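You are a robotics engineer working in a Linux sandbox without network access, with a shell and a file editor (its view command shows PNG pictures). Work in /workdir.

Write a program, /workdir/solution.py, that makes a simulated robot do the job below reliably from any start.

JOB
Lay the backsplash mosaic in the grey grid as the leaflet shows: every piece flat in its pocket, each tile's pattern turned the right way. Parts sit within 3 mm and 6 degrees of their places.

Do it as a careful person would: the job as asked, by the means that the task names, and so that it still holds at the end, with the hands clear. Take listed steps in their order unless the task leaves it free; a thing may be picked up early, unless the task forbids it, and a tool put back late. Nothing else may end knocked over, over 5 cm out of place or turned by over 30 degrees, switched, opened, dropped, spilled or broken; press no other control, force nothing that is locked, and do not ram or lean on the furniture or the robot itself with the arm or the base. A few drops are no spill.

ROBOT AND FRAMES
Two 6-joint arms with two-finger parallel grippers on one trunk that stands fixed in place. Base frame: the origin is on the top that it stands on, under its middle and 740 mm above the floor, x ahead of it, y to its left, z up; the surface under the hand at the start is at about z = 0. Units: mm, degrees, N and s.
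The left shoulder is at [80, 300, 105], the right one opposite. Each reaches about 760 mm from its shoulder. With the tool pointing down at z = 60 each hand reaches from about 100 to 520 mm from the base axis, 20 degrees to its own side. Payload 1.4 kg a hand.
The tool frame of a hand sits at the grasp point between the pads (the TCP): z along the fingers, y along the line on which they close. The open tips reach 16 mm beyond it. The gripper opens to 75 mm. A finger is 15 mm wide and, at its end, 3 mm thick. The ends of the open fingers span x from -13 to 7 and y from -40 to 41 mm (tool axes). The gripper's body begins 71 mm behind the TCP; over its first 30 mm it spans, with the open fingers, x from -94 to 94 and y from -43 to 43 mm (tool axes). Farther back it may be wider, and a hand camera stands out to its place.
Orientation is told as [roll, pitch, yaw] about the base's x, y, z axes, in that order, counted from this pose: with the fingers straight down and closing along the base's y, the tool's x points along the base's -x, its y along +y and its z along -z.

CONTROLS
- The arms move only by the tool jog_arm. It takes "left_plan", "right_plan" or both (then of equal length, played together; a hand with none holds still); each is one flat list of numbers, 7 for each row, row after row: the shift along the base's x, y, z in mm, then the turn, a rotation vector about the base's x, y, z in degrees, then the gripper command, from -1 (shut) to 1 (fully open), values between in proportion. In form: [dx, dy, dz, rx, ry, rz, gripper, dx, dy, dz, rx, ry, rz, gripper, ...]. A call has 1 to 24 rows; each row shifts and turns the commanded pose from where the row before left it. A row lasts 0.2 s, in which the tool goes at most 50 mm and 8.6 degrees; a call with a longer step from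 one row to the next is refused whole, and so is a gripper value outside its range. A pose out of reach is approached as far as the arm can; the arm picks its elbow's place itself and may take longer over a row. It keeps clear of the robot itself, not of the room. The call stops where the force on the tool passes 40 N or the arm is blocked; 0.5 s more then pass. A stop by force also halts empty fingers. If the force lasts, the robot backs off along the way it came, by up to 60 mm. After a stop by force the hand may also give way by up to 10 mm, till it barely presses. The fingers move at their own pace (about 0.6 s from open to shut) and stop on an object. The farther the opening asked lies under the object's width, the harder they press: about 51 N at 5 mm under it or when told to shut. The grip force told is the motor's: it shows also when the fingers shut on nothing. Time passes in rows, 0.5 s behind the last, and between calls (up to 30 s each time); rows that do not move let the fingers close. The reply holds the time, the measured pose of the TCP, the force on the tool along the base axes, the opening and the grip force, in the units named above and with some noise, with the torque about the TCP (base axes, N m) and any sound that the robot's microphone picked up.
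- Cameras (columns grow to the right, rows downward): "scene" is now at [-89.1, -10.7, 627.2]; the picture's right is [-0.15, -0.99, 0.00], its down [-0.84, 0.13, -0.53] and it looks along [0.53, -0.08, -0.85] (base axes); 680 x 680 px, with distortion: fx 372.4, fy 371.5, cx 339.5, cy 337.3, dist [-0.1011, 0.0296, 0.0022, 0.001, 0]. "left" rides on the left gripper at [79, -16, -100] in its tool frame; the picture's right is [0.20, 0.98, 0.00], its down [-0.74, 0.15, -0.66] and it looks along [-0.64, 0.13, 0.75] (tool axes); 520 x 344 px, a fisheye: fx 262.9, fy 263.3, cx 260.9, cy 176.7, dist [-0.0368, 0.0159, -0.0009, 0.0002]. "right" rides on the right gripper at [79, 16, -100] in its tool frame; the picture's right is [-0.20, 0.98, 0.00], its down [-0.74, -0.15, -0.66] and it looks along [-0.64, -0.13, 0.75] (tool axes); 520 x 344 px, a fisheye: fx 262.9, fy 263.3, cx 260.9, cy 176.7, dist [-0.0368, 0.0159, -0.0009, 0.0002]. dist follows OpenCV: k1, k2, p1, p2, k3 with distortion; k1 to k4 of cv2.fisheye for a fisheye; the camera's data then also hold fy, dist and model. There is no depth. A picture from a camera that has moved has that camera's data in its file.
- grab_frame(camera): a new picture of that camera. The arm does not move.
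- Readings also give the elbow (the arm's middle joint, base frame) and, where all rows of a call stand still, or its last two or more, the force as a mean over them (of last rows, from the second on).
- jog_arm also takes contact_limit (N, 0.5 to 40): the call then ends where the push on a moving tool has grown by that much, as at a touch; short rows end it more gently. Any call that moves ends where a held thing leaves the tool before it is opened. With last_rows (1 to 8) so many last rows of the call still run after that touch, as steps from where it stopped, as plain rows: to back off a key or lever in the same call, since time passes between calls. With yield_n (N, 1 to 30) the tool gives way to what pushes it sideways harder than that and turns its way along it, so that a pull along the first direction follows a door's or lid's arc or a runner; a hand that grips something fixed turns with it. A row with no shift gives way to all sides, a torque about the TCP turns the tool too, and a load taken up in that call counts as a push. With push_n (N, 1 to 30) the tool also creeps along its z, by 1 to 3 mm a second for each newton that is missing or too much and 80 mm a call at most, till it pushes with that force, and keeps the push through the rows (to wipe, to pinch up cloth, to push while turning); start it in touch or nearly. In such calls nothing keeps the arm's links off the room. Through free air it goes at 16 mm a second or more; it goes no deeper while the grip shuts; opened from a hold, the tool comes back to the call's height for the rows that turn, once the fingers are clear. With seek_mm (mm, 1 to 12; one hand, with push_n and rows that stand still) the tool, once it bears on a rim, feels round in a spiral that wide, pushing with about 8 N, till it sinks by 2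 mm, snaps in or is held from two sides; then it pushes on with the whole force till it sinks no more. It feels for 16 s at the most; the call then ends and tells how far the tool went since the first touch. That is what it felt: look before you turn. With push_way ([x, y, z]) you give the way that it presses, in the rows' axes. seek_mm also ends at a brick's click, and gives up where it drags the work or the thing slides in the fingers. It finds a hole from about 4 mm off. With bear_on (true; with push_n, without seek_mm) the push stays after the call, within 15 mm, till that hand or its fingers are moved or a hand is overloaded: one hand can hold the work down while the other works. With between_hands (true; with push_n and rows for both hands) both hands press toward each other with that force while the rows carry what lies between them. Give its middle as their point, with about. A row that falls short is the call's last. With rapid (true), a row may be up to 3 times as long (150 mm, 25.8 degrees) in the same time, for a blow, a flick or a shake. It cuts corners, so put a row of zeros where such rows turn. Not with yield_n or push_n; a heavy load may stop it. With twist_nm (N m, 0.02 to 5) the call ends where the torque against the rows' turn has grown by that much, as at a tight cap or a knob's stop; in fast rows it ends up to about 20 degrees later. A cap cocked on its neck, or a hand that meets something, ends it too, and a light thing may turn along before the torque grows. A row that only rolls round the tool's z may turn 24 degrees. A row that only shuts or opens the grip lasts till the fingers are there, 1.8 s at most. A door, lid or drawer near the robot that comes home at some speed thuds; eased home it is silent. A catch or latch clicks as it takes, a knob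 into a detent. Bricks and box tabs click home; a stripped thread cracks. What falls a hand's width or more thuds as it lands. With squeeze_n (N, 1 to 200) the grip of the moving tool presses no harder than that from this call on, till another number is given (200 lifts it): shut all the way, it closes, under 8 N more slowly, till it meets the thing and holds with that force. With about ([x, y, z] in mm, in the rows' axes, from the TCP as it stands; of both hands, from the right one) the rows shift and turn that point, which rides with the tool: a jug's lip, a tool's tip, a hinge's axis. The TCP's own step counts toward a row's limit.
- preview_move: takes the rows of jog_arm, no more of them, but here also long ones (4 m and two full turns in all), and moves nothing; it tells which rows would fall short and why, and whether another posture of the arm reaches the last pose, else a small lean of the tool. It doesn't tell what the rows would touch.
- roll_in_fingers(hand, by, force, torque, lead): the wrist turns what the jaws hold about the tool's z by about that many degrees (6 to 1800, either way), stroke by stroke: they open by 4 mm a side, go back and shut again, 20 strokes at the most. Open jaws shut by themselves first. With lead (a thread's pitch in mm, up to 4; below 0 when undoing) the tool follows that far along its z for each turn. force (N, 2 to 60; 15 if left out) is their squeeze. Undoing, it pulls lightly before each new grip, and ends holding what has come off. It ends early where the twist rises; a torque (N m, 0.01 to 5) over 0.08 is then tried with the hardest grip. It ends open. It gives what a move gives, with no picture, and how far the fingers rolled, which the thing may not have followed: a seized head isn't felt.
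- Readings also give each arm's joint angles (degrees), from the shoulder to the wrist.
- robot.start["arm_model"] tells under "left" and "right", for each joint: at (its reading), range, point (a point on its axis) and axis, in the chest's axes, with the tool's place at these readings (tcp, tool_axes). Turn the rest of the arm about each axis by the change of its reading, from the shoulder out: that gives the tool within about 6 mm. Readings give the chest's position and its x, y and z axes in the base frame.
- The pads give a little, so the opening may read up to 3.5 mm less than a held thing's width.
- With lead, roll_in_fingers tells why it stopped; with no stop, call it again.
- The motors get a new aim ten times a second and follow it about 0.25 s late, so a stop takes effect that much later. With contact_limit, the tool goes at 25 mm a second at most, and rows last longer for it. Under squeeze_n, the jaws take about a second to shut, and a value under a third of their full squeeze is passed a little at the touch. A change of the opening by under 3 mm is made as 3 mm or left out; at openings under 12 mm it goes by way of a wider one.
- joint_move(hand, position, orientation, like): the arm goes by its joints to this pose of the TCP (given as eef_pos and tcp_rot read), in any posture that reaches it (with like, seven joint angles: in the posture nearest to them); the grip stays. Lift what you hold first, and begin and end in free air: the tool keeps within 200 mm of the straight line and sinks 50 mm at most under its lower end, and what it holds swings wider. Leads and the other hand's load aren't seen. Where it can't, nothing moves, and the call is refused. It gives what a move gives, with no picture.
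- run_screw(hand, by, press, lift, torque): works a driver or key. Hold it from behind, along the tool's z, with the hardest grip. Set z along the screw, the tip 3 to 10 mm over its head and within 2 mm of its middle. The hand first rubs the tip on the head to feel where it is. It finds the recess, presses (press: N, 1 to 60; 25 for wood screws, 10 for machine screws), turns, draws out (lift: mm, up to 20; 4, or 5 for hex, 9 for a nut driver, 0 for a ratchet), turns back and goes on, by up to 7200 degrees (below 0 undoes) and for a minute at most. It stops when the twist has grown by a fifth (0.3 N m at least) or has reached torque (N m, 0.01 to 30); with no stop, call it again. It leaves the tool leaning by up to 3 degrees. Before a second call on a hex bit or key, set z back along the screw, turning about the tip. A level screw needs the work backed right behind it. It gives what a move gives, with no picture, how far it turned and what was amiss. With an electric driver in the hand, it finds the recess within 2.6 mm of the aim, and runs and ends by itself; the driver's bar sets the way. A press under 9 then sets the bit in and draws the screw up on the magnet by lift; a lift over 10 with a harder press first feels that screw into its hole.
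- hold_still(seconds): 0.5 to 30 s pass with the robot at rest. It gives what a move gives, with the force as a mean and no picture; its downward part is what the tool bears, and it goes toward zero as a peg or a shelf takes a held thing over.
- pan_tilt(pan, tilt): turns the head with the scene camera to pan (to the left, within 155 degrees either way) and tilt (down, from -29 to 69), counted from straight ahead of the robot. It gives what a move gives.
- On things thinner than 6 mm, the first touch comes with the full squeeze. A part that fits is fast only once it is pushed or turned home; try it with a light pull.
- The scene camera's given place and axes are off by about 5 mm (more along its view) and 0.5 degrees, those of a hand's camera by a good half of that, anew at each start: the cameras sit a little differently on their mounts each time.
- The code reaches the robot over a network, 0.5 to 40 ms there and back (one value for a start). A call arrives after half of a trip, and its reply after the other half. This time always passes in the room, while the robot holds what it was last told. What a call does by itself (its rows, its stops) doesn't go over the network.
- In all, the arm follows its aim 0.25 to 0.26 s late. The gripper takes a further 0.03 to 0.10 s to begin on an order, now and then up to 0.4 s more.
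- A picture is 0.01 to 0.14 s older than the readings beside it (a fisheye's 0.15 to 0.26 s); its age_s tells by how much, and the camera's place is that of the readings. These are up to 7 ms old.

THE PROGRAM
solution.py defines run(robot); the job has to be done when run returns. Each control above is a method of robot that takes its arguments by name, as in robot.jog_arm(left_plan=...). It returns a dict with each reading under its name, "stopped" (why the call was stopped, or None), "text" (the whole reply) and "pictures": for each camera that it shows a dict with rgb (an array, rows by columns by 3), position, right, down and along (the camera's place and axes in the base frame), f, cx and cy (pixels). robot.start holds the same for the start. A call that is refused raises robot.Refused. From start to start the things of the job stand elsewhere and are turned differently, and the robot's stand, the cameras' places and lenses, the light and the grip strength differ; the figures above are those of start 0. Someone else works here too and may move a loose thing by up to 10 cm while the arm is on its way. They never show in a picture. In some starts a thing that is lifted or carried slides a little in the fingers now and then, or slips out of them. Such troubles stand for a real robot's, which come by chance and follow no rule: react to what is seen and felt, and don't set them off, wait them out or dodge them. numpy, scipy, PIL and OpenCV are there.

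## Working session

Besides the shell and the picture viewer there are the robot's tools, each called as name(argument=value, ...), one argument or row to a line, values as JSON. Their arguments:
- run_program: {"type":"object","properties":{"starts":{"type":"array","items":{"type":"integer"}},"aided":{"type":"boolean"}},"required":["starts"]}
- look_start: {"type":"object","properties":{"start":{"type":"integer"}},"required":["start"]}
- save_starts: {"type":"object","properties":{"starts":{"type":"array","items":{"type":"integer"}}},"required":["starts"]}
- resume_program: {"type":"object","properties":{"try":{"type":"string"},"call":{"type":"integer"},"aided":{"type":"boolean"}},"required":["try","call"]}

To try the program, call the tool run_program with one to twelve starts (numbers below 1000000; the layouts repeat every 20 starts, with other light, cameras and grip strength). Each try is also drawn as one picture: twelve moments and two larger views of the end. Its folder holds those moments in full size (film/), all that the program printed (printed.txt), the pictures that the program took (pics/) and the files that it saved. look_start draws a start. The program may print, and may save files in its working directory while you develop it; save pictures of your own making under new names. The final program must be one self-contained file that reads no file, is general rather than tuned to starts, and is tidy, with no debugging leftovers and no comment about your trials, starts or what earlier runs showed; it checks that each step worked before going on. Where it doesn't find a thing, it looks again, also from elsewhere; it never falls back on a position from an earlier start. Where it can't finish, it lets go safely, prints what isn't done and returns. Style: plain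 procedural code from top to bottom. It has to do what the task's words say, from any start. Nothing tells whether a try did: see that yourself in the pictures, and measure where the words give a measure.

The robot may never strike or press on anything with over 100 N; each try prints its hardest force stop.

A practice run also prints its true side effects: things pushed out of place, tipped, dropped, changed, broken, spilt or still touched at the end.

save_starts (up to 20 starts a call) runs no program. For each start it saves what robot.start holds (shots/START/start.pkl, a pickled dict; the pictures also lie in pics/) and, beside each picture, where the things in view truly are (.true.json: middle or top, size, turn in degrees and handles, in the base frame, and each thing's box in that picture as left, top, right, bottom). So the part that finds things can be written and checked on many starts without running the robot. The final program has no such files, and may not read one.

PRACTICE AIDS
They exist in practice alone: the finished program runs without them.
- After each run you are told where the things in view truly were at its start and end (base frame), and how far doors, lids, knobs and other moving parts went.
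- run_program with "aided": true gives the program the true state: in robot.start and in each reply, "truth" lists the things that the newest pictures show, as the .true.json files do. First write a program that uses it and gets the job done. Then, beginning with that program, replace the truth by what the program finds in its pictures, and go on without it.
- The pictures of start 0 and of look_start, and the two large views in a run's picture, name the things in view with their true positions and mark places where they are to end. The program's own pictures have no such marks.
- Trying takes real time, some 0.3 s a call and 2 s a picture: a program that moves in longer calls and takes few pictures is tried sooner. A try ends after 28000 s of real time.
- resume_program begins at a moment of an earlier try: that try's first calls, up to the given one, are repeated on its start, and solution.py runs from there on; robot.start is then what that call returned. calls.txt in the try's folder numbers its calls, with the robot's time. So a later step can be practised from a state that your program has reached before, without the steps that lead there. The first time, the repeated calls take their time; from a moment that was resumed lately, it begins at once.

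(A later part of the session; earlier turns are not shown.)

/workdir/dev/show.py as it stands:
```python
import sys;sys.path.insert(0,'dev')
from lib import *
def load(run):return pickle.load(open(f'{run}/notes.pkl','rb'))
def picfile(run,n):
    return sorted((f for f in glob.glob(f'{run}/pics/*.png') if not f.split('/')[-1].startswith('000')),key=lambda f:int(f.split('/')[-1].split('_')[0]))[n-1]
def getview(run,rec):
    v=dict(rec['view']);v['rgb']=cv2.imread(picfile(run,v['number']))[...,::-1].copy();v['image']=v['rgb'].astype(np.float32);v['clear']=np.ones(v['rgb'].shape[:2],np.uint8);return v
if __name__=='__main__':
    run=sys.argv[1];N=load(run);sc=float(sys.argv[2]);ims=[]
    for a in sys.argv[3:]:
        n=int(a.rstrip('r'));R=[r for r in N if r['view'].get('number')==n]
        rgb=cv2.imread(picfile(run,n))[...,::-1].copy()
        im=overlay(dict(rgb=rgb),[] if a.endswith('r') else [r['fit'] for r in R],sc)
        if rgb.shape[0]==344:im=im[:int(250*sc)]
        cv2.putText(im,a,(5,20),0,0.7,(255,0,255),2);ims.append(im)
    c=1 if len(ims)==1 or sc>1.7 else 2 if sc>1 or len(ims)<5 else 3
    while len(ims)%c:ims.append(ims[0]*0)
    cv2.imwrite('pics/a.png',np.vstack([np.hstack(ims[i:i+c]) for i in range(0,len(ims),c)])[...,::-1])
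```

```bash
cd /workdir; python3 dev/fin.py runs/023_*; for s in 80 81 83 84 86 89; do echo == $s; grep -n "DROPS\|piece at (.*114)\|piece at (.*88, 0)\|TEST\|ROLL\|ITS SIDE\|FALLEN\|PUT BACK\|TRUTH.*strip\|NO PLAN\|STOP" runs/023_start$s/log.txt | grep -v verify | cut -c1-150 | sed 's/border strip//; s/^[0-9]*://' > /tmp/l$s.txt; wc -l /tmp/l$s.txt; done; cat /tmp/l80.txt /tmp/l83.txt
```

```text
runs/023_start80 bad [] cubes [(311, (0.0), (1.0), (26.0), 0.0, 0), (313, (0.0), (1.0), (26.0), 0.0, 0), (311, (0.0), (1.0), (26.0), 1.0, 0), (313, (0.0), (1.0), (26.0), -1.0, 0)] leaflet [(212, [564.0, -99.0, 133.0])]
runs/023_start81 bad [(13, (355, array([ 0.,  0., 24.]), 0.0, 180)), (14, (356, array([ 0.,  0., 24.]), 0.0, 180)), (15, (356, array([ 0., -1., 24.]), 0.0, 180))] cubes [(356, (0.0), (0.0), (26.0), 0.0, 0), (353, (0.0), (0.0), (26.0), -1.0, 0), (354, (0.0), (0.0), (26.0), 0.0, 0), (351, (0.0), (0.0), (26.0), -1.0, 0)] leaflet [(182, [564.0, -181.0, 133.0])]
runs/023_start82 bad [(14, (345, array([ 1.,  0., 24.]), 0.0, 180)), (19, None)] cubes [(343, (1.0), (0.0), (26.0), 0.0, 0), (345, (1.0), (1.0), (26.0), 0.0, 0), (343, (1.0), (1.0), (26.0), 0.0, 0)] leaflet [(191, [605.0, -140.0, 133.0])]
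runs/023_start83 bad [(13, (286, array([ 0.,  0., 24.]), 0.0, 180))] cubes [(284, (1.0), (0.0), (26.0), 0.0, 0), (286, (0.0), (-1.0), (26.0), 0.0, 0), (268, (1.0), (0.0), (26.0), -1.0, 0), (286, (-1.0), (0.0), (26.0), 0.0, 0)] leaflet [(193, [555.0, -140.0, 133.0])]
runs/023_start84 bad [] cubes [(277, (0.0), (1.0), (26.0), 0.0, 0), (281, (1.0), (1.0), (26.0), 0.0, 0), (279, (0.0), (0.0), (26.0), 0.0, 0), (281, (0.0), (1.0), (26.0), 0.0, 0)] leaflet [(200, [556.0, -174.0, 133.0])]
runs/023_start85 bad [(13, None), (14, None), (15, None), (16, None), (17, None), (18, None), (19, None)] cubes [] leaflet []
runs/023_start86 bad [] cubes [(287, (1.0), (0.0), (26.0), 0.0, 0), (289, (1.0), (1.0), (26.0), -1.0, 0), (286, (1.0), (0.0), (26.0), 0.0, 0), (289, (0.0), (0.0), (26.0), 0.0, 0)] leaflet [(199, [555.0, -140.0, 133.0])]
runs/023_start87 bad [(14, None)] cubes [(595, (0.0), (-1.0), (26.0), 0.0, 0), (556, (0.0), (0.0), (26.0), 0.0, 0), (548, (0.0), (0.0), (26.0), 0.0, 0), (556, (0.0), (0.0), (26.0), 0.0, 0)] leaflet [(305, [556.0, -158.0, 133.0])]
runs/023_start88 bad [(13, None), (14, (945, array([-6., -1., 33.]), -13.0, 100))] cubes [(944, (0.0), (0.0), (26.0), 1.0, 0), (945, (1.0), (0.0), (26.0), 0.0, 0), (943, (0.0), (0.0), (26.0), 0.0, 0), (945, (0.0), (-1.0), (26.0), 0.0, 0)] leaflet [(392, [605.0, -140.0, 133.0])]
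runs/023_start89 bad [(15, (446, array([ 1.,  0., 24.]), 0.0, 180))] cubes [(444, (1.0), (0.0), (26.0), 1.0, 0), (446, (1.0), (1.0), (26.0), 0.0, 0), (444, (1.0), (1.0), (26.0), 0.0, 0), (446, (1.0), (0.0), (26.0), 0.0, 0)] leaflet [(177, [555.0, -90.0, 133.0])]
== 80
48 /tmp/l80.txt
== 81
59 /tmp/l81.txt
== 83
49 /tmp/l83.txt
== 84
41 /tmp/l84.txt
== 86
42 /tmp/l86.txt
== 89
95 /tmp/l89.txt
DROPS {'short': [0.6474393370867053, None, 'roll'], 'long': [0.4953437533608065, None, 'roll'], 'corner': [None, None, None, 0.297889576925479]}
short piece at (0, 114) ('left', 0, 0, 5.0)  [278. 279.] t 838.4 # 114
   TEST DROP 0.6474393370867053
   FALLEN [294.45  77.37  61.27] 0.0
   TRUTH short  [315.0, 137.0, 27.0] 0.0 0 [19.0, 34.0]
   TRUTH short  [315.0, 137.0, 27.0] 0.0 0 [19.0, 34.0]
short piece at (0, 114) ('left', 0, 0, 4.7)  [312. 138.] t 885.3 # 122
   TRUTH short  [285.0, 50.0, 24.0] 0.0 0 [16.0, 31.0]
short piece at (0, -114) ('right', 0, 0, 2.6)  [ 280. -402.] t 953.9 # 132
   TEST ROLL
   ROLL 1.8 [237.2  -63.21  41.  ] 90 [ 0.84 -0.   -0.54] [ 1.06 -0.04  0.42] [-0.  1. -0.]
   TRUTH short  [240.0, -63.0, 34.0] 90.0 90 [26.0, 42.0]
short piece at (0, -114) ('right', 0, 0, 2.4)  [236. -61.] t 997.1 # 137
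   ON ITS SIDE 14.3
   ROLL 1.0 [327.2  -62.89  41.  ] 0 [-0.    0.84 -0.54] [-0.84  0.    0.  ] [-0.98 -0.   -0.2 ]
   TRUTH short  [331.0, -66.0, 34.0] 1.0 0 [26.0, 41.0]
short piece at (0, -114) ('right', 0, 0, 2.5)  [328. -64.] t 1038.4 # 141
   TRUTH short  [285.0, -179.0, 24.0] 0.0 0 [16.0, 31.0]
long piece at (88, 0) ('right', 0, 0, 5.3)  [ 281. -453.] t 1070.3 # 149
   TEST DROP 0.4953437533608065
   FALLEN [ 403.87 -228.25   62.95] 0.0
   TRUTH long  [385.0, -325.0, 25.0] 38.0 5 [10.0, 40.0]
   TRUTH long  [385.0, -325.0, 25.0] 38.0 5 [10.0, 40.0]
long piece at (88, 0) ('right', 0, 0, 5.1)  [ 403. -296.] t 1268.3 # 172
   TRUTH long  [385.0, -325.0, 25.0] 38.0 5 [10.0, 40.0]
   TRUTH long  [385.0, -325.0, 25.0] 38.0 5 [10.0, 40.0]
long piece at (88, 0) ('left', -7, 0, 12.2)  [278. 330.] t 1315.6 # 179
   TRUTH long  [373.0, -64.0, 24.0] -90.0 0 [16.0, 31.0]
long piece at (-88, 0) ('right', 0, 0, 2.4)  [ 385. -323.] t 1373.9 # 187
   TEST ROLL
   ROLL 4.7 [237.2  -63.21  41.  ] 90 [ 0.84  0.   -0.54] [ 1.26 -1.32  0.23] [-0.62  0.78  0.05]
   TRUTH long  [236.0, -62.0, 34.0] 89.0 90 [26.0, 42.0]
long piece at (-88, 0) ('left', 0, 180, 2.4)  [234. -63.] t 1430.3 # 191
   ON ITS SIDE 14.3
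   ROLL 0.9 [327.2  -62.89  41.  ] -180 [ 0.01 -0.84 -0.54] [-0.84 -0.    0.  ] [-0.99  0.01  0.14]
   TRUTH long  [329.0, -69.0, 37.0] -177.0 2 [26.0, 48.0]
long piece at (-88, 0) ('left', 0, 0, 3.6)  [326. -68.] t 1481.6 # 195
   TRUTH long  [197.0, -65.0, 24.0] 90.0 0 [16.0, 31.0]
corner piece at (88, 114) ('left', 0, 90, 25.7)  [401. 231.] t 1718.5 # 224
corner piece at (88, -114) ('right', -7, 90, 17.6)  [ 418. -188.] t 1804.3 # 233
corner piece at (-88, 114) ('left', 0, 0, 7.9)  [413. 127.] t 1880.9 # 244
corner piece at (-88, -114) ('right', -22, 0, 60.7) relay [ 467. -352.] t 1956.9 # 255
corner piece at (-88, -114) ('left', -30, 180, 25.8) relay [282.  14.] t 2039.3 # 261
corner piece at (-88, -114) ('right', 0, 90, 8.2)  [276. -89.] t 2132.9 # 267
   TEST DROP 0.297889576925479
   FALLEN [ 240.74 -126.65   64.76] 0.0
corner piece at (-88, -114) ('left', -30, 180, 25.6) relay [264. -90.] t 2251.8 # 278
corner piece at (-88, -114) ('right', 0, 0, 8.3)  [ 276. -140.] t 2335.9 # 284
DROPS {'short': ['roll', None, 0.3269256215385127], 'long': ['roll', None, 0.5489371212390991], 'corner': [None, 0.10041411247749465]}
short piece at (0, 114) ('left', 0, 0, 5.1)  [283. 222.] t 809.7 # 116
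   TEST ROLL
   ROLL 0.7 [ 331.06 -120.01   41.  ] -90 [ 0.84 -0.   -0.54] [-0.53  0.48  0.12] [0. 1. 0.]
   TRUTH short  [328.0, -117.0, 34.0] -88.0 90 [26.0, 42.0]
short piece at (0, 114) ('right', 0, 180, 4.9)  [ 329. -122.] t 890.7 # 121
   ON ITS SIDE 14.0
   ROLL 10.2 [ 241.06 -119.88   41.  ] 180 [-0.    0.84 -0.54] [-0.84  0.    0.  ] [ 0.99  0.03 -0.11]
   TRUTH short  [240.0, -116.0, 34.0] -180.0 0 [26.0, 41.0]
short piece at (0, 114) ('left', -7, 180, 6.8)  [ 241. -121.] t 949.9 # 125
   TRUTH short  [285.0, -1.0, 24.0] -180.0 0 [16.0, 31.0]
short piece at (0, -114) ('right', 0, 0, 2.5)  [ 286. -462.] t 1011.4 # 132
   TEST DROP 0.3269256215385127
   FALLEN [ 314.09 -331.9    61.74] 0.0
   TRUTH short  [306.0, -421.0, 20.0] 1.0 90 [12.0, 28.0]
   TRUTH short  [306.0, -421.0, 20.0] 1.0 90 [12.0, 28.0]
short piece at (0, -114) ('right', 0, 0, 2.5)  [ 307. -426.] t 1061.8 # 140
   ON ITS SIDE 14.3
   ROLL 1.0 [ 331.06 -120.01   41.  ] 0 [ 0.    0.84 -0.54] [-16.96 231.36   5.57] [-0.01  0.98 -0.19]
   TRUTH short  [331.0, -114.0, 34.0] 1.0 180 [26.0, 41.0]
short piece at (0, -114) ('right', 0, 0, 2.4)  [ 332. -120.] t 1102.3 # 144
   TRUTH short  [285.0, -228.0, 24.0] 0.0 180 [16.0, 31.0]
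long piece at (88, 0) ('right', 0, 0, 5.6)  [ 294. -513.] t 1133.1 # 151
   TEST ROLL
   ROLL 1.7 [ 331.06 -120.01   41.  ] 0 [ 0.    0.84 -0.54] [1.46 0.44 0.65] [ 0.  1. -0.]
   TRUTH long  [331.0, -119.0, 34.0] 4.0 90 [26.0, 42.0]
long piece at (88, 0) ('right', 0, 0, 5.6)  [ 332. -124.] t 1172.5 # 156
   ON ITS SIDE 14.3
   ROLL 12.5 [ 241.06 -119.88   41.  ] 90 [ 0.84 -0.   -0.54] [-0.   -0.84  0.  ] [-0.07  0.97 -0.23]
   TRUTH long  [236.0, -112.0, 34.0] 90.0 0 [26.0, 41.0]
long piece at (88, 0) ('left', -14, 180, 10.9)  [ 237. -117.] t 1226.9 # 160
   TRUTH long  [374.0, -115.0, 24.0] 90.0 0 [16.0, 31.0]
long piece at (-88, 0) ('left', 0, 0, 3.4)  [284. 273.] t 1273.3 # 167
   TEST DROP 0.5489371212390991
   FALLEN [282.45 -23.04  63.6 ] 0.0
   TRUTH long  [316.0, 75.0, 28.0] -48.0 1 [19.0, 36.0]
   TRUTH long  [316.0, 75.0, 28.0] -48.0 1 [19.0, 36.0]
long piece at (-88, 0) ('right', 7, 0, 5.2)  [317.  70.] t 1336.4 # 175
   TRUTH long  [197.0, -114.0, 24.0] 90.0 0 [16.0, 31.0]
corner piece at (88, 114) ('left', -7, 0, 31.6)  [418.  69.] t 1646.1 # 205
corner piece at (88, -114) ('right', -14, 90, 22.1)  [ 427. -242.] t 1750.7 # 214
   TEST DROP 0.10041411247749465
   FALLEN [ 408.45 -237.97   64.25] 0.0
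corner piece at (88, -114) ('right', -30, 90, 27.6)  [413. 101.] t 1795.5 # 222
corner piece at (-88, 114) ('right', -30, 0, 71.3) relay [ 470. -382.] t 1878.6 # 231
corner piece at (-88, 114) ('left', -30, 180, 25.2) relay [287. -43.] t 1968.8 # 237
corner piece at (-88, 114) ('right', 0, 90, 7.7)  [286. -96.] t 2060.6 # 243
corner piece at (-88, -114) ('right', -30, 180, 26.0) relay [ 417. -226.] t 2115.0 # 254
corner piece at (-88, -114) ('right', 0, 270, 9.5)  [ 286. -206.] t 2216.2 # 260
```

```bash
cd /workdir; for s in 81 82 83 84 86 87 88 89 80; do echo == $s; grep "TEST\|ROLL\|ITS SIDE\|FALLEN\|TRUTH.*strip" runs/023_start$s/log.txt | uniq | awk '/FALLEN/{f=1} /TEST ROLL/{f=0} f' | cut -c1-120 | sed 's/border strip//' | grep -A2 -B1 "ITS SIDE" | head -24; done
```

```text
== 81
   TRUTH long  [369.0, -472.0, 20.0] 23.0 90 [12.0, 28.0]
   ON ITS SIDE 14.4
   ROLL 1.1 [ 338.97 -156.69   41.  ] 0 [-0.01  0.84 -0.54] [ 85.08 353.11   5.57] [-0.39  0.91 -0.16]
   TRUTH long  [330.0, -165.0, 34.0] 2.0 180 [26.0, 41.0]
== 82
   TRUTH long  [369.0, -423.0, 20.0] -8.0 90 [12.0, 28.0]
   ON ITS SIDE 14.2
   ROLL 0.9 [ 381.78 -109.24   41.  ] 1 [-0.01  0.84 -0.54] [ 85.24 353.95   5.57] [0.12 0.97 0.22]
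   TRUTH long  [383.0, -118.0, 34.0] 5.0 180 [26.0, 41.0]
== 83
   TRUTH short  [306.0, -421.0, 20.0] 1.0 90 [12.0, 28.0]
   ON ITS SIDE 14.3
   ROLL 1.0 [ 331.06 -120.01   41.  ] 0 [ 0.    0.84 -0.54] [-16.96 231.36   5.57] [-0.01  0.98 -0.19]
   TRUTH short  [331.0, -114.0, 34.0] 1.0 180 [26.0, 41.0]
== 84
== 86
== 87
   FALLEN [ 377.64 -112.6    63.17] 0.0
   ON ITS SIDE 6.6
   ROLL 12.7 [ 335.17 -114.59   41.  ] -90 [ 0.84  0.   -0.54] [ 25.3  -60.51  -4.54] [ 1.    0.03 -0.01]
   FALLEN [348.23 -72.9   66.37] 0.0
--
   FALLEN [ 383.36 -302.36   64.31] 0.0
   ON ITS SIDE 14.1
   ROLL 0.9 [ 335.17 -114.59   41.  ] 0 [-0.    0.84 -0.54] [-225.64  120.53   12.42] [-0.03  0.99 -0.11]
   TRUTH short  [332.0, -117.0, 34.0] 1.0 0 [26.0, 41.0]
== 88
== 89
   TRUTH long  [374.0, -65.0, 24.0] -90.0 0 [16.0, 31.0]
   ON ITS SIDE 14.3
   ROLL 15.3 [239.18 -70.38  41.  ] 0 [-0.01  0.84 -0.54] [-224.84   30.49   13.11] [-0.91  0.4   0.09]
   TRUTH long  [246.0, -69.0, 34.0] 4.0 180 [26.0, 41.0]
== 80
```

```bash
cd /workdir; grep -v "settle\|servo\|     #\|   hand \|faults\|SEAT\|verify" runs/023_start87/log.txt | sed -n '/long piece at (88, 0)/,$p' | cut -c1-190 | sed 's/border strip//' | uniq | head -120
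```

```text
long piece at (88, 0) ('right', 0, 0, 6.7)  [ 292. -505.] t 2181.1 # 264
   locate long 0.81 1.0 [ 0.37 -5.75  1.57 -0.19  0.59  0.19] 35.6 1.0 34.1
   close 0.99 [ 0.04 -0.6   0.1   0.02 -0.2  -0.19] [ 292.72 -511.06   34.16] 0.3
   TEST ROLL
   ROLL 12.7 [ 335.17 -114.59   41.  ] 90 [ 0.84  0.   -0.54] [ 1.5  -1.01 -0.37] [-0.  1.  0.]
   examine long 0.79 [ 16.82 -42.81  -0.02   3.48   0.08 179.55] [ 351.99 -157.4    40.98] 2.2 [267, 268, 269] [True, True, True]
   examine long 0.69 [ -0.32 -11.33   0.63   0.24   0.5    0.24] [ 351.67 -168.74   41.61] 2.7 [272, 273, 274] [True, True, True]
long piece at (88, 0) ('right', 0, 180, 6.7)  [ 352. -169.] t 2248.1 # 276
   close 0.5 [ 0.08  0.01 -0.   -0.    0.    0.14] [ 351.74 -168.73   41.61] 2.7
   slid? 0.87 [ 6.09  0.27  0.96  0.03 -3.46 -0.11]
   slid? 0.71 [ 4.29 -0.36 -1.26 -0.06  3.17  0.11]
   PUT BACK
   examine long 0.54 [ 0.41 -2.66  0.92  1.54  1.21 -0.59] [ 352.15 -171.4    42.53] 4.3 [288, 289, 290] [True, True, True]
   examine long 0.92 [  0.66  96.88   2.3    6.12  -5.48 179.71] [352.8  -74.52  44.83] 1.7 [293, 294, 295] [True, True, True]
   TRUTH yellow tile [337.0, -89.0, 21.0] 180.0 0 [16.0, 26.0]
   examine long 0.86 [ -0.07 -21.8   -0.78  -0.46   0.36  -0.14] [352.74 -96.32  44.04] 1.3 [296, 297, 298] [True, True, True]
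   TRUTH long  [348.0, -97.0, 36.0] 89.0 2 [26.0, 46.0]
long piece at (88, 0) ('right', 0, 0, 6.8)  [353. -96.] t 2405.1 # 298
   close 1.0 [ 0.29  0.01 -0.   -0.    0.   -0.02] [353.03 -96.31  44.04] 1.3
   TEST DROP 0.2489809183483966
   FALLEN [ 377.64 -112.6    63.17] 0.0
   examine long 0.98 [  93.81   38.94  -26.7     0.08   -0.31 -179.79] [471.45 -73.66   7.3 ] 0.2 [300, 301, 302] [True, True, True]
   examine long 1.0 [ 0.15 -2.82 -0.25  0.22 -0.44  0.13] [471.6  -76.48   7.05] 0.5 [305, 306, 307] [True, True, True]
   examine long 0.87 [-3.29  4.25  2.42  0.04  1.23 -0.02] [468.32 -72.23   9.47] 0.7 [310, 311, 312] [True, True, True]
  survey long 0.64 [188. -70.] -90
long piece at (88, 0) ('right', 0, 180, 9.2)  [188. -70.] t 2651.1 # 329
   locate long 0.35 0.58 [  7.14 -68.24   5.63   0.33  -0.01  -3.59] 39.6 0 39.6
   locate long 0.33 0.28 [  6.32 -95.44   2.06  -0.1   -0.    -5.19] 36.1 0.3 31.0
   locate long 0.28 0.42 [-29.15 110.34   2.46  -0.21   0.01   0.98] 36.5 0.42 34.0
   examine long 0.76 [ -1.6  -66.53  -6.9   -0.22  40.91   0.12] [ 186.23 -136.87   27.1 ] 40.9 [331, 332, 333] [True, True, True]
   examine long 0.99 [  5.04   0.9  -10.36   0.03  -2.04   0.04] [ 191.27 -135.97   16.74] 38.9 [336, 337, 338] [True, True, True]
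   examine long 0.97 [-1.18 -0.01 -1.09  0.01 13.4  -0.07] [ 190.09 -135.98   15.65] 52.3 [341, 342, 343] [True, True, True]
  survey long 0.64 [188. -70.] -90
long piece at (88, 0) ('right', 0, 180, 9.3)  [188. -70.] t 2885.9 # 360
   locate long 0.35 0.55 [  7.06 -67.36   4.41   0.46  -0.1   -3.72] 38.4 0 38.4
   locate long 0.33 0.35 [  6.45 -93.24   2.94  -0.04  -0.02  -5.27] 36.9 0.34 31.0
   locate long 0.29 0.23 [-27.26 107.76  -0.73   0.03  -0.01   4.49] 33.3 0.22 34.0
   examine long 0.76 [ 0.3   6.11 -6.03 -0.03 59.02  0.11] [188.12 -64.23  27.97] 59.0 [362, 363, 364] [True, True, True]
   examine long 0.8 [ 0.03 -0.51  0.6   0.1   0.9   0.1 ] [188.16 -64.73  28.57] 59.9 [367, 368, 369] [True, True, True]
  survey long 0.59 [365. -79.] 87
long piece at (88, 0) ('right', 0, 0, 9.2)  [365. -79.] t 3107.2 # 386
   locate long 0.2 0.85 [ -16.29   12.54    5.63   -0.18   -1.56 -175.16] 39.6 0 39.6
   locate long 0.18 0.94 [ -15.46  -12.92    7.45   -0.07    0.45 -175.19] 41.5 0 41.5
   locate long 0.15 0.37 [  91.47   -3.02   -0.68    0.04    0.02 -176.57] 33.3 0 33.3
   examine long 0.81 [ -16.02    5.5    10.56   -0.6     2.24 -175.32] [348.81 -73.15  44.56] 1.5 [388, 389, 390] [True, True, True]
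   TRUTH yellow tile [337.0, -89.0, 21.0] 180.0 0 [16.0, 26.0]
long piece at (88, 0) ('right', 0, 180, 6.8)  [349. -73.] t 3129.0 # 390
   close 0.83 [ 0.15  0.   -0.   -0.01 -0.    0.04] [348.95 -73.15  44.56] 1.5
   ON ITS SIDE 6.6
   ROLL 12.7 [ 335.17 -114.59   41.  ] -90 [ 0.84  0.   -0.54] [ 25.3  -60.51  -4.54] [ 1.    0.03 -0.01]
   STOP stopped in row 1 (right hand): the held thing left the tool; the commanded pose is now the [] [-0.05 -0.82 -4.76  5.18  0.08 -0.46] [ 349.55 -115.89   72.58] 0.0 [1.2, 0.5, -0.4]
   FALLEN [348.23 -72.9   66.37] 0.0
   examine long 0.83 [ 3.95 -4.85 10.45  1.29  0.97 -2.22] [352.18 -77.74  44.45] 1.6 [392, 393, 394] [True, True, True]
   TRUTH long  [347.0, -97.0, 36.0] 89.0 2 [26.0, 46.0]
long piece at (-88, 0) ('left', -14, 0, 45.7)  [352. -78.] t 3173.5 # 394
   close 0.48 [-0.21  0.17 -0.    0.    0.   -0.08] [351.97 -77.57  44.45] 1.6
   examine long 0.88 [118.48 -22.52 -35.34  -1.38  -7.82   0.67] [ 470.66 -100.26    9.12] 6.9 [396, 397, 398] [True, True, True]
   examine long 0.9 [-1.82 -0.87  0.98 -0.26  0.56 -0.21] [ 468.84 -101.13   10.09] 6.3 [401, 402] [True, True]
   examine long 0.95 [ 2.84 -1.71 -1.98  0.29 -1.03  0.4 ] [ 471.68 -102.84    8.12] 7.3 [405, 406, 407] [True, True, True]
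  survey long 0.58 [368. -79.] 87
long piece at (-88, 0) ('right', 0, 0, 40.7)  [368. -79.] t 3405.6 # 424
   locate long 0.21 0.86 [ -15.79   13.24    5.23   -0.25   -1.51 -177.14] 39.2 0 39.2
   locate long 0.18 0.91 [ -15.8   -11.65    6.68   -0.1     0.09 -177.19] 40.7 0 40.7
   locate long 0.16 0.59 [  79.12    8.54   16.42   -0.04    3.74 -175.1 ] 50.4 0 50.4
   examine long 0.52 [ 8.16 -1.25 -9.92 -4.48 11.4  -0.26] [375.99 -79.9   24.08] 12.2 [426, 427, 428] [True, True, True]
   examine long 0.64 [  1.86  -5.43  -1.24   5.34 -25.3    2.82] [377.85 -85.32  22.85] 14.0 [431, 432, 433] [True, True, True]
   TRUTH long  [374.0, -100.0, 26.0] 89.0 1 [16.0, 35.0]
NO PLAN long piece at (-88, 0)
   examine long 0.89 [ 2.81  4.35 -0.03  1.07 -0.    0.37] [288.26 279.7   33.97] 1.1 [434, 435, 436] [False, False, True]
   TRUTH long  [285.0, 280.0, 27.0] 0.0 0 [19.0, 34.0]
   examine long 0.94 [  1.32 -14.53  10.01   0.08  13.     0.12] [379.17 -99.85  32.86] 1.4 [437, 438, 439] [True, True, True]
   TRUTH long  [374.0, -100.0, 26.0] 89.0 1 [16.0, 35.0]
long piece at (-88, 0) ('right', 0, 0, 43.6)  [ 379. -100.] t 3550.9 # 439
   close 1.0 [ 0.24  0.8   0.01  0.15 -0.    0.26] [379.42 -99.06  32.87] 1.5
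   examine long 0.97 [-0.08 -0.41 -0.    0.02 -0.98 -0.01] [ 202.09 -115.51   31.  ] 1.0 [444, 445, 446] [True, True, True]
   TRUTH long  [197.0, -115.0, 24.0] 90.0 0 [16.0, 31.0]
   examine corner 1.45 [ 2.3  -0.91  0.11  0.02  0.04 20.94] [ 394.01 -441.06   31.11] 0.0 [447, 448, 449, 450, 451] [False, True, False, False, False]
   TRUTH corner tile [387.0, -441.0, 22.0] 96.0 0 [12.0, 31.0]
   examine corner 1.46 [ 0.31  2.74 -0.28  0.01  0.06 17.96] [446.94 200.77  30.72] 0.1 [454, 455, 456, 457, 458] [True, False, False, False, False]
   TRUTH corner tile [443.0, 200.0, 22.0] 47.0 0 [12.0, 31.0]
   examine corner 1.5 [-0.76  0.32  0.45 -0.06  0.01 18.54] [ 428.44 -347.64   31.45] 0.1 [459, 460, 461, 462, 463] [True, True, False, False, True]
   TRUTH corner tile [422.0, -348.0, 22.0] -176.0 0 [12.0, 31.0]
   examine corner 1.32 [-2.39  1.92 -0.92 -0.03 -0.    1.82] [435.94  27.46  30.08] 0.0 [464, 465, 466, 467, 468] [True, True, False, True, True]
   TRUTH corner tile [431.0, 27.0, 22.0] 136.0 0 [12.0, 31.0]
corner piece at (88, 114) ('left', -22, 0, 40.9)  [436.  27.] t 3781.6 # 468
   close 1.47 [ 0.32 -0.24  0.07 -0.08  0.09 -0.95] [436.26  27.22  30.15] 0.1
   examine corner 1.21 [ 0.12 -0.46 -0.2  -0.02 -0.   -0.64] [377.85  -0.89  34.8 ] 0.0 [473, 474, 475, 476, 477] [True, True, True, True, True]
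   TRUTH corner tile [373.0, -1.0, 26.0] 180.0 0 [16.0, 35.0]
corner piece at (88, -114) ('right', 0, 270, 24.4)  [ 394. -441.] t 3861.0 # 477
   close 1.45 [ 0.56 -0.89  0.04 -0.48  0.21  0.84] [ 394.57 -441.95   31.14] 0.5
   examine corner 1.36 [-0.2  -0.36 -0.19 -0.03  0.02  0.13] [ 378.41 -228.79   34.81] 0.0 [482, 483, 484, 485, 486] [True, True, True, True, True]
   TRUTH corner tile [373.0, -229.0, 26.0] -180.0 0 [16.0, 35.0]
corner piece at (-88, 114) ('left', 0, 90, 17.8)  [447. 201.] t 3933.5 # 488
   close 1.52 [ 0.11 -0.61  0.05  0.16  0.3  -2.63] [447.05 200.17  30.77] 0.4
   examine corner 1.32 [ 0.33  0.58 -0.19  0.03  0.07  0.11] [202.06  -0.53  34.81] 0.1 [493, 494, 495, 496, 497] [True, True, True, True, True]
corner piece at (-88, -114) ('right', 7, 90, 8.9)  [ 428. -348.] t 4012.3 # 499
   close 1.6 [-0.19 -0.44 -0.05 -0.02  0.16  0.21] [ 428.25 -348.08   31.4 ] 0.2
   TEST DROP 0.11943454188276714
   FALLEN [ 383.36 -302.36   64.31] 0.0
   examine corner 1.16 [ 37.21 -36.83  -6.36   0.02   0.03 -88.63] [ 420.57 -339.19   31.64] 0.0 [501, 502, 503, 504, 505] [False, True, True, True, True]
   TRUTH corner tile [415.0, -340.0, 22.0] -176.0 0 [12.0, 31.0]
   examine corner 1.37 [ 0.34 -0.02 -0.4  -0.01  0.02 -1.05] [ 420.91 -339.21   31.23] 0.0 [508, 509, 510, 511, 512] [True, True, False, False, True]
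   TRUTH corner tile [415.0, -340.0, 22.0] -176.0 0 [12.0, 31.0]
corner piece at (-88, -114) ('right', 7, 0, 8.8)  [ 421. -339.] t 4116.1 # 512
   close 1.73 [-0.09 -0.44  0.01 -0.38 -0.09  0.48] [ 420.82 -339.65   31.24] 0.4
   examine corner 1.14 [-0.1   0.19 -0.2   0.   -0.02 -1.6 ] [ 202.51 -228.91   34.8 ] 0.0 [517, 518, 519, 520, 521] [True, True, True, True, True]
   TRUTH corner tile [197.0, -229.0, 26.0] 0.0 0 [16.0, 35.0]
   examine corner 0.97 [-0.2   0.19 -0.19  0.01  0.08  0.07] [377.66  -0.7   34.81] 0.1 [528, 529, 530, 531, 532] [True, True, True, True, True]
   TRUTH corner tile [373.0, -2.0, 26.0] -180.0 0 [16.0, 35.0]
   examine corner 1.33 [ 0.18  0.15 -0.18 -0.   -0.02  0.27] [ 378.59 -228.65   34.82] 0.0 [533, 534, 535, 536, 537] [True, True, True, True, True]
   TRUTH corner tile [373.0, -229.0, 26.0] -180.0 0 [16.0, 35.0]
short piece at (0, -114) ('right', 0, 0, 3.6)  [301.  41.] t 4334.3 # 539
   close 0.99 [ 1.    0.94 -0.06 -0.08 -0.28  0.05] [302.2   42.32  27.44] 6.5
   ON ITS SIDE 14.1
   ROLL 0.9 [ 335.17 -114.59   41.  ] 0 [-0.    0.84 -0.54] [-225.64  120.53   12.42] [-0.03  0.99 -0.11]
   examine short 0.97 [ 1.66 -1.18 -0.09 -2.47 -0.    0.93] [ 336.84 -115.77   40.91] 2.5 [541, 542, 543] [True, True, True]
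   TRUTH short  [332.0, -117.0, 34.0] 1.0 0 [26.0, 41.0]
short piece at (0, -114) ('right', 0, 0, 2.5)  [ 337. -116.] t 4389.4 # 543
   close 0.98 [ 0.   -0.2   0.    0.   -0.01  0.1 ] [ 336.84 -115.96   40.92] 2.5
   TEST ROLL
```

```bash
cd /workdir; grep -v "settle\|servo\|     #\|   hand \|faults\|SEAT\|verify\|locate" runs/023_start88/log.txt | sed -n '/short piece at (0, 114)/,$p' | cut -c1-150 | sed 's/border strip//; s/\[True.*//; s/\[False.*//' | uniq | head -90
```

```text
short piece at (0, 114) ('left', 0, 0, 4.8)  [345. 223.] t 795.6 # 112
   close 1.0 [-1.18  0.56  0.16 -0.   -0.54  0.  ] [342.04 226.8   34.36] 1.1
   TEST ROLL
   ROLL 0.7 [ 344.27 -118.65   41.  ] -90 [ 0.84  0.   -0.54] [-0.85  0.21 -0.89] [ 0.  1. -0.]
   examine short 0.56 [ 4.73 -0.85 -0.67  0.04 -1.53  0.96] [ 349.   -119.5    40.33] 1.5 [115, 116, 117] 
   TRUTH short  [352.0, -119.0, 34.0] -89.0 0 [26.0, 41.0]
   examine short 0.52 [-0.78  2.51  2.66  1.74 14.85  0.49] [ 348.22 -116.99   42.99] 13.4 [118, 119, 120] 
   TRUTH short  [352.0, -119.0, 34.0] -89.0 0 [26.0, 41.0]
short piece at (0, 114) ('right', 0, 0, 2.6)  [ 341. -458.] t 1012.3 # 134
   close 0.93 [ 0.14  0.07 -0.03  0.   -0.1  -0.2 ] [ 344.69 -463.55   33.92] 0.0
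   examine short 1.0 [ 0.29 -0.22  0.   -1.32 -0.01  0.01] [344.73  -4.86  31.  ] 1.3 [140, 141, 142] 
   TRUTH short  [335.0, -1.0, 24.0] 0.0 0 [16.0, 31.0]
NO PLAN short piece at (0, -114)
  survey short 0.55 [ 386. -479.] -33
short piece at (0, -114) ('right', 0, 0, 2.3)  [ 386. -479.] t 1806.7 # 226
   examine short 0.3 [ 0.27 -1.7  -1.69 -3.66  6.35  1.24] [ 385.89 -480.38   32.31] 7.3 [228, 229, 230] 
NO PLAN short piece at (0, -114)
long piece at (88, 0) ('right', 0, 0, 6.2)  [ 341. -509.] t 1949.4 # 246
   close 0.97 [-0.15 -0.73  0.02 -0.   -0.28 -0.25] [ 342.77 -514.12   34.09] 0.7
   TEST ROLL
   ROLL 0.8 [ 389.27 -118.71   41.  ] 0 [ 0.    0.84 -0.54] [ 0.38  1.58 -0.82] [0. 1. 0.]
   examine long 0.6 [-6.3  -0.14 -0.44 40.41 -0.38  0.08] [ 382.97 -118.85   40.56] 40.4 [249, 250, 251] 
   TRUTH long  [395.0, -117.0, 43.0] 6.0 90 [12.0, 74.0]
   examine long 0.7 [  8.8   -4.67   5.55 -42.46   2.97   4.17] [ 391.77 -123.52   46.11] 4.3 [252, 253, 254] 
   TRUTH long  [400.0, -112.0, 42.0] -10.0 86 [11.0, 72.0]
long piece at (88, 0) ('right', 0, 0, 6.4)  [ 392. -124.] t 2058.8 # 254
   close 0.31 [ 0.   -0.09 -0.    0.   -0.    0.11] [ 391.77 -123.6    46.11] 4.3
   examine long 0.87 [ 35.23   3.21  -1.04  -6.6    8.5  -23.34] [ 427.   -120.3    45.06] 14.8 [256, 257, 258] 
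   TRUTH long  [416.0, -117.0, 38.0] -21.0 84 [9.0, 67.0]
   examine long 0.88 [-0.82  0.4  -0.17 -0.71 -0.29 -0.1 ] [ 426.19 -119.9    44.89] 14.8 [259, 260, 261] 
   TRUTH long  [416.0, -117.0, 38.0] -21.0 84 [9.0, 67.0]
long piece at (88, 0) ('right', -7, 0, 8.0)  [ 426. -120.] t 2094.4 # 261
   close 0.85 [ 0.68 -1.25 -0.01  0.07  0.18  0.47] [ 426.87 -121.15   44.88] 15.0
   ON ITS SIDE 14.4
   ROLL 14.5 [ 389.27 -118.71   41.  ] 90 [ 0.83  0.12 -0.54] [-0.   -0.84  0.  ] [ 0.32  0.93 -0.18]
   examine long 0.5 [ 6.08  1.11  2.6  -0.28 -7.81  0.7 ] [ 395.36 -117.6    43.6 ] 7.8 [263, 264, 265] 
   TRUTH long  [400.0, -115.0, 34.0] 90.0 90 [26.0, 42.0]
   examine long 0.56 [ -0.82  -5.8   -0.    -0.59 -12.32   0.04] [ 394.54 -123.4    43.6 ] 20.1 [266, 267, 268] 
   TRUTH long  [400.0, -115.0, 34.0] 90.0 90 [26.0, 42.0]
  survey long 0.62 [ 422. -149.] -90
long piece at (88, 0) ('right', 0, 180, 8.7)  [ 422. -149.] t 2368.3 # 282
   examine long 0.5 [ 6.68 -6.21  1.82  4.74 -0.04  0.74] [ 428.82 -154.9    35.82] 4.7 [284, 285, 286] 
   examine long 0.71 [-19.49  65.73   6.37  -5.05   1.31  -1.09] [409.34 -89.17  42.18] 1.3 [289, 290, 291] 
   TRUTH yellow tile [388.0, -89.0, 21.0] -180.0 0 [16.0, 26.0]
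   examine long 0.73 [  0.14 -38.17   0.34   0.18   1.41   0.41] [ 409.48 -127.34   42.52] 2.7 [292, 293, 294] 
   TRUTH long  [401.0, -115.0, 34.0] 90.0 90 [26.0, 42.0]
  survey long 0.63 [ 422. -149.] -90
long piece at (88, 0) ('right', 0, 180, 8.7)  [ 422. -149.] t 2653.1 # 308
   examine long 0.71 [ 0.07  0.04  2.77  0.48 58.63  0.47] [ 422.22 -148.65   36.77] 58.6 [310, 311, 312] 
   examine long 0.82 [-0.06 -0.74 -1.78 -0.36 -0.38 -0.2 ] [ 422.16 -149.39   34.99] 58.3 [315, 316, 317] 
long piece at (88, 0) ('left', -22, 0, 18.4)  [342. 274.] t 2939.0 # 333
   examine long 0.74 [50.87 -0.06  0.01  1.75  0.16  0.24] [344.54 276.77  33.97] 1.8 [335, 336, 337] 
   TRUTH long  [335.0, 280.0, 27.0] 0.0 0 [19.0, 34.0]
   examine long 0.84 [-1.02 -0.16  0.55 -1.16 -0.25 -0.11] [343.52 276.61  34.52] 0.6 [338, 339, 340] 
   TRUTH long  [335.0, 280.0, 27.0] 0.0 0 [19.0, 34.0]
long piece at (88, 0) ('left', -22, 0, 18.3)  [344. 277.] t 3170.0 # 354
   examine long 0.83 [79.62 -0.67 -0.02  2.19 -0.09  0.06] [343.84 276.76  33.93] 2.2 [356, 357, 358] 
   TRUTH long  [335.0, 280.0, 27.0] 0.0 0 [19.0, 34.0]
   examine long 0.82 [-0.71 -0.31  0.71 -1.88  0.06 -0.07] [343.13 276.45  34.64] 0.3 [359, 360, 361] 
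   TRUTH long  [335.0, 280.0, 27.0] 0.0 0 [19.0, 34.0]
long piece at (-88, 0) ('left', 0, 0, 3.7)  [343. 276.] t 3400.8 # 375
   close 1.0 [-1.53  0.57  0.02  0.   -0.08  0.08] [343.71 277.35  34.02] 0.2
   slid? 0.97 [ 0.49 -0.49  5.37 -0.5   7.28 -0.28]
   examine long 0.96 [ 0.35  0.18  0.14  0.04  0.22 -0.01] [ 256.63 -118.34   31.14] 0.2 [382, 383, 384] 
   TRUTH long  [247.0, -115.0, 24.0] -90.0 0 [16.0, 31.0]
   examine corner 1.3 [-27.63 -66.53  -0.17   0.03  -0.02  11.94] [ 430.25 -425.22   30.83] 0.0 [385, 386, 387, 388, 389] 
   TRUTH corner tile [421.0, -422.0, 22.0] -92.0 0 [12.0, 31.0]
   examine corner 1.49 [ 0.01 -0.81  0.08 -0.05  0.03  1.75] [ 430.26 -426.03   30.91] 0.0 [392, 393, 394, 395, 396] 
   TRUTH corner tile [421.0, -422.0, 22.0] -92.0 0 [12.0, 31.0]
   examine corner 1.27 [-2.83 -0.23 -0.3   0.02  0.03 40.17] [ 470.05 -441.68   30.7 ] 0.0 [397, 398, 399, 400, 401] 
   TRUTH corner tile [461.0, -438.0, 22.0] -4.0 0 [12.0, 31.0]
   examine corner 1.43 [ -0.33   0.37  -0.08   0.01  -0.02 -14.11] [488.33 197.92  30.92] 0.0 [402, 403, 404, 405, 406] 
   TRUTH corner tile [479.0, 202.0, 22.0] -90.0 0 [12.0, 31.0]
   examine corner 1.31 [-0.51 -0.53  0.16 -0.05 -0.01 -1.69] [476.15  71.03  31.16] 0.1 [407, 408, 409, 410, 411] 
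   TRUTH corner tile [467.0, 75.0, 22.0] -90.0 0 [12.0, 31.0]
corner piece at (88, 114) ('left', -14, 90, 34.0)  [476.  71.] t 3677.6 # 411
   close 1.61 [-0.34 -0.27 -0.01 -0.01 -0.29  0.89] [475.81  70.76  31.15] 0.3
   TEST DROP 0.38846359378102013
   FALLEN [439.7    1.05  67.5 ] 0.0
   examine corner 1.34 [22.02 35.62 -7.17  0.07  0.08 87.19] [461.72  36.67  30.83] 0.1 [413, 414, 415, 416, 417] 
   TRUTH corner tile [452.0, 41.0, 22.0] -94.0 0 [12.0, 31.0]
   examine corner 1.39 [ 0.42 -0.   -0.28  0.02 -0.11  0.86] [462.14  36.67  30.55] 0.0 [418, 419, 420, 421, 422] 
   TRUTH corner tile [452.0, 41.0, 22.0] -94.0 0 [12.0, 31.0]
corner piece at (88, 114) ('left', -14, 0, 34.2)  [462.  37.] t 3764.8 # 422
   close 1.71 [-0.04  0.04  0.03  0.08 -0.15 -1.03] [462.1   36.71  30.57] 0.2
   examine corner 1.04 [ 0.49 -0.67 -0.17  0.02  0.04  1.11] [432.92  -5.45  34.83] 0.0 [427, 428, 429, 430, 431] 
   TRUTH corner tile [423.0, -1.0, 26.0] -89.0 0 [16.0, 35.0]
corner piece at (88, -114) ('right', 0, 270, 22.6)  [ 430. -426.] t 3869.8 # 431
   close 1.57 [-0.53 -0.05  0.06 -0.22 -0.15 -1.4 ] [ 429.73 -426.07   30.97] 0.3
   examine corner 1.16 [ 0.58 -0.4  -0.19 -0.03  0.02  2.92] [ 432.69 -233.17   34.81] 0.0 [436, 437, 438, 439, 440] 
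```

```bash
cd /workdir; grep -v "settle\|servo\|     #\|   hand \|faults\|SEAT\|verify\|locate" runs/023_start82/log.txt | sed -n '/corner piece at (88, 114)/,$p' | cut -c1-150 | sed 's/border strip//; s/\[True.*//; s/\[False.*//' | uniq | head -70; grep survey runs/023_start82/log.txt | grep corner
```

```text
corner piece at (88, 114) ('right', -22, 90, 65.1)  [476.  -6.] t 1562.7 # 202
   close 1.51 [-0.51 -0.03 -0.01  0.01  0.14 -0.66] [475.97  -5.68  30.49] 0.1
   TEST DROP 0.3863361476744558
   FALLEN [429.34   6.88  64.87] 0.0
   examine corner 0.33 [ 79.11   3.24 -20.95  -0.07   0.01  73.48] [508.45  10.12  17.05] 0.1 [204, 205, 206, 207, 208] 
   TRUTH corner tile [504.0, 3.0, 16.0] -180.0 120 [5.0, 28.0]
   examine corner 0.41 [ 65.1   96.75 -11.36   3.24   7.68  -2.84] [494.44 103.63  26.64] 8.3 [209, 210, 211, 212, 213] 
  survey corner 0.7 [487.  22.] -60
   examine toppled 0.47 [ 20.38 -11.53  -8.37  17.88  29.11  57.14] [507.64  10.08  22.63] 32.7 [220, 221, 222, 223] 
   TRUTH corner tile [504.0, 3.0, 16.0] -180.0 120 [5.0, 28.0]
   examine toppled 0.85 [-0.09 -0.17  0.68 -1.93 -4.37  1.48] [507.55   9.91  23.32] 28.4 [226, 227, 228, 229] 
   TRUTH corner tile [504.0, 3.0, 16.0] -180.0 120 [5.0, 28.0]
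corner piece at (88, 114) ('left', -22, 90, 47.0)  [504. 108.] t 1866.3 # 229
   close 1.24 [-2.55 -1.12 -0.3  -0.43  0.42 -1.32] [501.48 107.16  19.8 ] 0.6
   examine corner 1.01 [ 0.63 -0.51 -0.04  0.03 -0.04 -0.49] [424.13   4.72  34.96] 0.0 [235, 236, 237, 238, 239] 
   TRUTH corner tile [424.0, -1.0, 26.0] 90.0 0 [16.0, 35.0]
corner piece at (88, -114) ('right', -7, 90, 21.5)  [ 488. -284.] t 1974.2 # 239
   close 1.48 [ 0.25 -0.06  0.    0.61 -0.05  0.29] [ 488.64 -284.4    30.46] 0.6
   examine corner 1.35 [ 0.07 -0.15 -0.09 -0.    0.01 -0.72] [ 426.14 -222.9    34.91] 0.0 [244, 245, 246, 247, 248] 
   TRUTH corner tile [424.0, -228.0, 26.0] 90.0 0 [16.0, 35.0]
corner piece at (-88, 114) ('right', 0, 90, 8.4)  [ 452. -470.] t 2022.9 # 250
   close 1.53 [-0.08 -0.42 -0.02  0.29 -0.32  0.27] [ 451.42 -470.01   30.67] 0.5
   examine corner 1.06 [0.12 0.35 0.07 0.05 0.02 0.96] [247.63   3.6   35.07] 0.1 [255, 256, 257, 258, 259] 
   TRUTH corner tile [248.0, 0.0, 26.0] -90.0 0 [16.0, 35.0]
NO PLAN corner piece at (-88, -114)
   examine toppled 0.9 [-0.1   0.18 -0.1   0.63  1.65  0.06] [507.45  10.09  23.22] 30.0 [260, 261, 262, 263] 
   TRUTH corner tile [504.0, 3.0, 16.0] -180.0 120 [5.0, 28.0]
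NO PLAN corner piece at (-88, -114)
   examine toppled 0.9 [-0.02 -0.12 -0.33  1.93  0.83  2.64] [507.42   9.97  22.89] 30.8 [264, 265, 266, 267] 
   TRUTH corner tile [504.0, 3.0, 16.0] -180.0 120 [5.0, 28.0]
NO PLAN corner piece at (-88, -114)
   examine toppled 0.85 [ 0.07 -0.19  0.41  0.21 -0.4  -0.26] [507.49   9.78  23.3 ] 30.4 [268, 269, 270, 271] 
   TRUTH corner tile [504.0, 3.0, 16.0] -180.0 120 [5.0, 28.0]
NO PLAN corner piece at (-88, -114)
   examine toppled 0.87 [-0.09 -0.04 -0.17  0.28 -0.37 -1.21] [507.4    9.74  23.13] 30.0 [272, 273, 274, 275] 
   TRUTH corner tile [504.0, 3.0, 16.0] -180.0 120 [5.0, 28.0]
NO PLAN corner piece at (-88, -114)
   examine toppled 0.89 [ 0.05  0.51 -0.04 -3.45 -0.26 -0.81] [507.46  10.25  23.09] 29.8 [276, 277, 278, 279] 
   TRUTH corner tile [504.0, 3.0, 16.0] -180.0 120 [5.0, 28.0]
NO PLAN corner piece at (-88, -114)
   examine toppled 0.88 [ 0.08 -0.48 -0.09  3.19 -0.22  1.42] [507.53   9.77  22.99] 29.5 [280, 281, 282, 283] 
   TRUTH corner tile [504.0, 3.0, 16.0] -180.0 120 [5.0, 28.0]
NO PLAN corner piece at (-88, -114)
   examine toppled 0.85 [ 0.04  0.68  0.05 -2.89 -0.56 -2.9 ] [507.58  10.45  23.04] 29.0 [284, 285, 286, 287] 
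   TRUTH corner tile [504.0, 3.0, 16.0] -180.0 120 [5.0, 28.0]
   examine corner 1.02 [ 0.04  0.4  -0.2   0.02 -0.01  1.28] [424.16   5.13  34.8 ] 0.0 [294, 295, 296, 297, 298] 
   examine corner 1.19 [-0.02  0.21 -0.2  -0.    0.02  1.67] [ 426.12 -222.69   34.8 ] 0.0 [301, 302, 303, 304, 305] 
   TRUTH corner tile [424.0, -228.0, 26.0] 90.0 0 [16.0, 35.0]
NO PLAN corner piece at (-88, -114)
   examine toppled 0.81 [-0.1  -0.86  0.65  4.59 -1.74  3.04] [507.48   9.59  23.69] 27.3 [306, 307, 308, 309] 
   TRUTH corner tile [504.0, 3.0, 16.0] -180.0 120 [5.0, 28.0]
NO PLAN corner piece at (-88, -114)
   examine toppled 0.76 [ 0.08  0.18 -1.46 39.86 12.58 69.01] [507.56   9.77  22.23] 40.4 [310, 311, 312] 
   TRUTH corner tile [504.0, 3.0, 16.0] -180.0 120 [5.0, 28.0]
NO PLAN corner piece at (-88, -114)
   examine toppled 0.8 [-0.14 -0.27  0.15  1.02 -0.21 -0.67] [507.42   9.49  22.38] 40.1 [313, 314, 315] 
   TRUTH corner tile [504.0, 3.0, 16.0] -180.0 120 [5.0, 28.0]
NO PLAN corner piece at (-88, -114)
   examine toppled 0.81 [-0.    0.05  0.04  0.01 -0.41  0.36] [507.41   9.54  22.42] 39.6 [316, 317, 318] 
   TRUTH corner tile [504.0, 3.0, 16.0] -180.0 120 [5.0, 28.0]
NO PLAN corner piece at (-88, -114)
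   examine toppled 0.88 [-0.01 -0.47 -0.14  2.4  -0.43 -1.88] [507.4    9.07  22.27] 39.1 [319, 320, 321] 
   TRUTH corner tile [504.0, 3.0, 16.0] -180.0 120 [5.0, 28.0]
NO PLAN corner piece at (-88, -114)
   examine toppled 0.86 [-0.05  0.3   0.2  -1.58 -0.11  1.05] [507.36   9.36  22.48] 39.0 [322, 323, 324] 
   TRUTH corner tile [504.0, 3.0, 16.0] -180.0 120 [5.0, 28.0]
NO PLAN corner piece at (-88, -114)
   examine toppled 0.83 [ 0.04 -0.11 -0.2   0.72  0.52  0.17] [507.4    9.26  22.28] 39.5 [325, 326, 327] 
   TRUTH corner tile [504.0, 3.0, 16.0] -180.0 120 [5.0, 28.0]
   examine corner 1.08 [-0.56 -0.06  0.09  0.02 -0.05 -1.5 ] [423.6    5.07  34.9 ] 0.1 [334, 335, 336, 337, 338] 
  survey corner 0.9 [ 449. -465.] -45
  survey corner 0.82 [478.  -5.] -75
  survey corner 0.7 [513. 111.] -75
  survey corner 0.69 [ 489. -281.] -30
  survey corner 0.7 [487.  22.] -60
```

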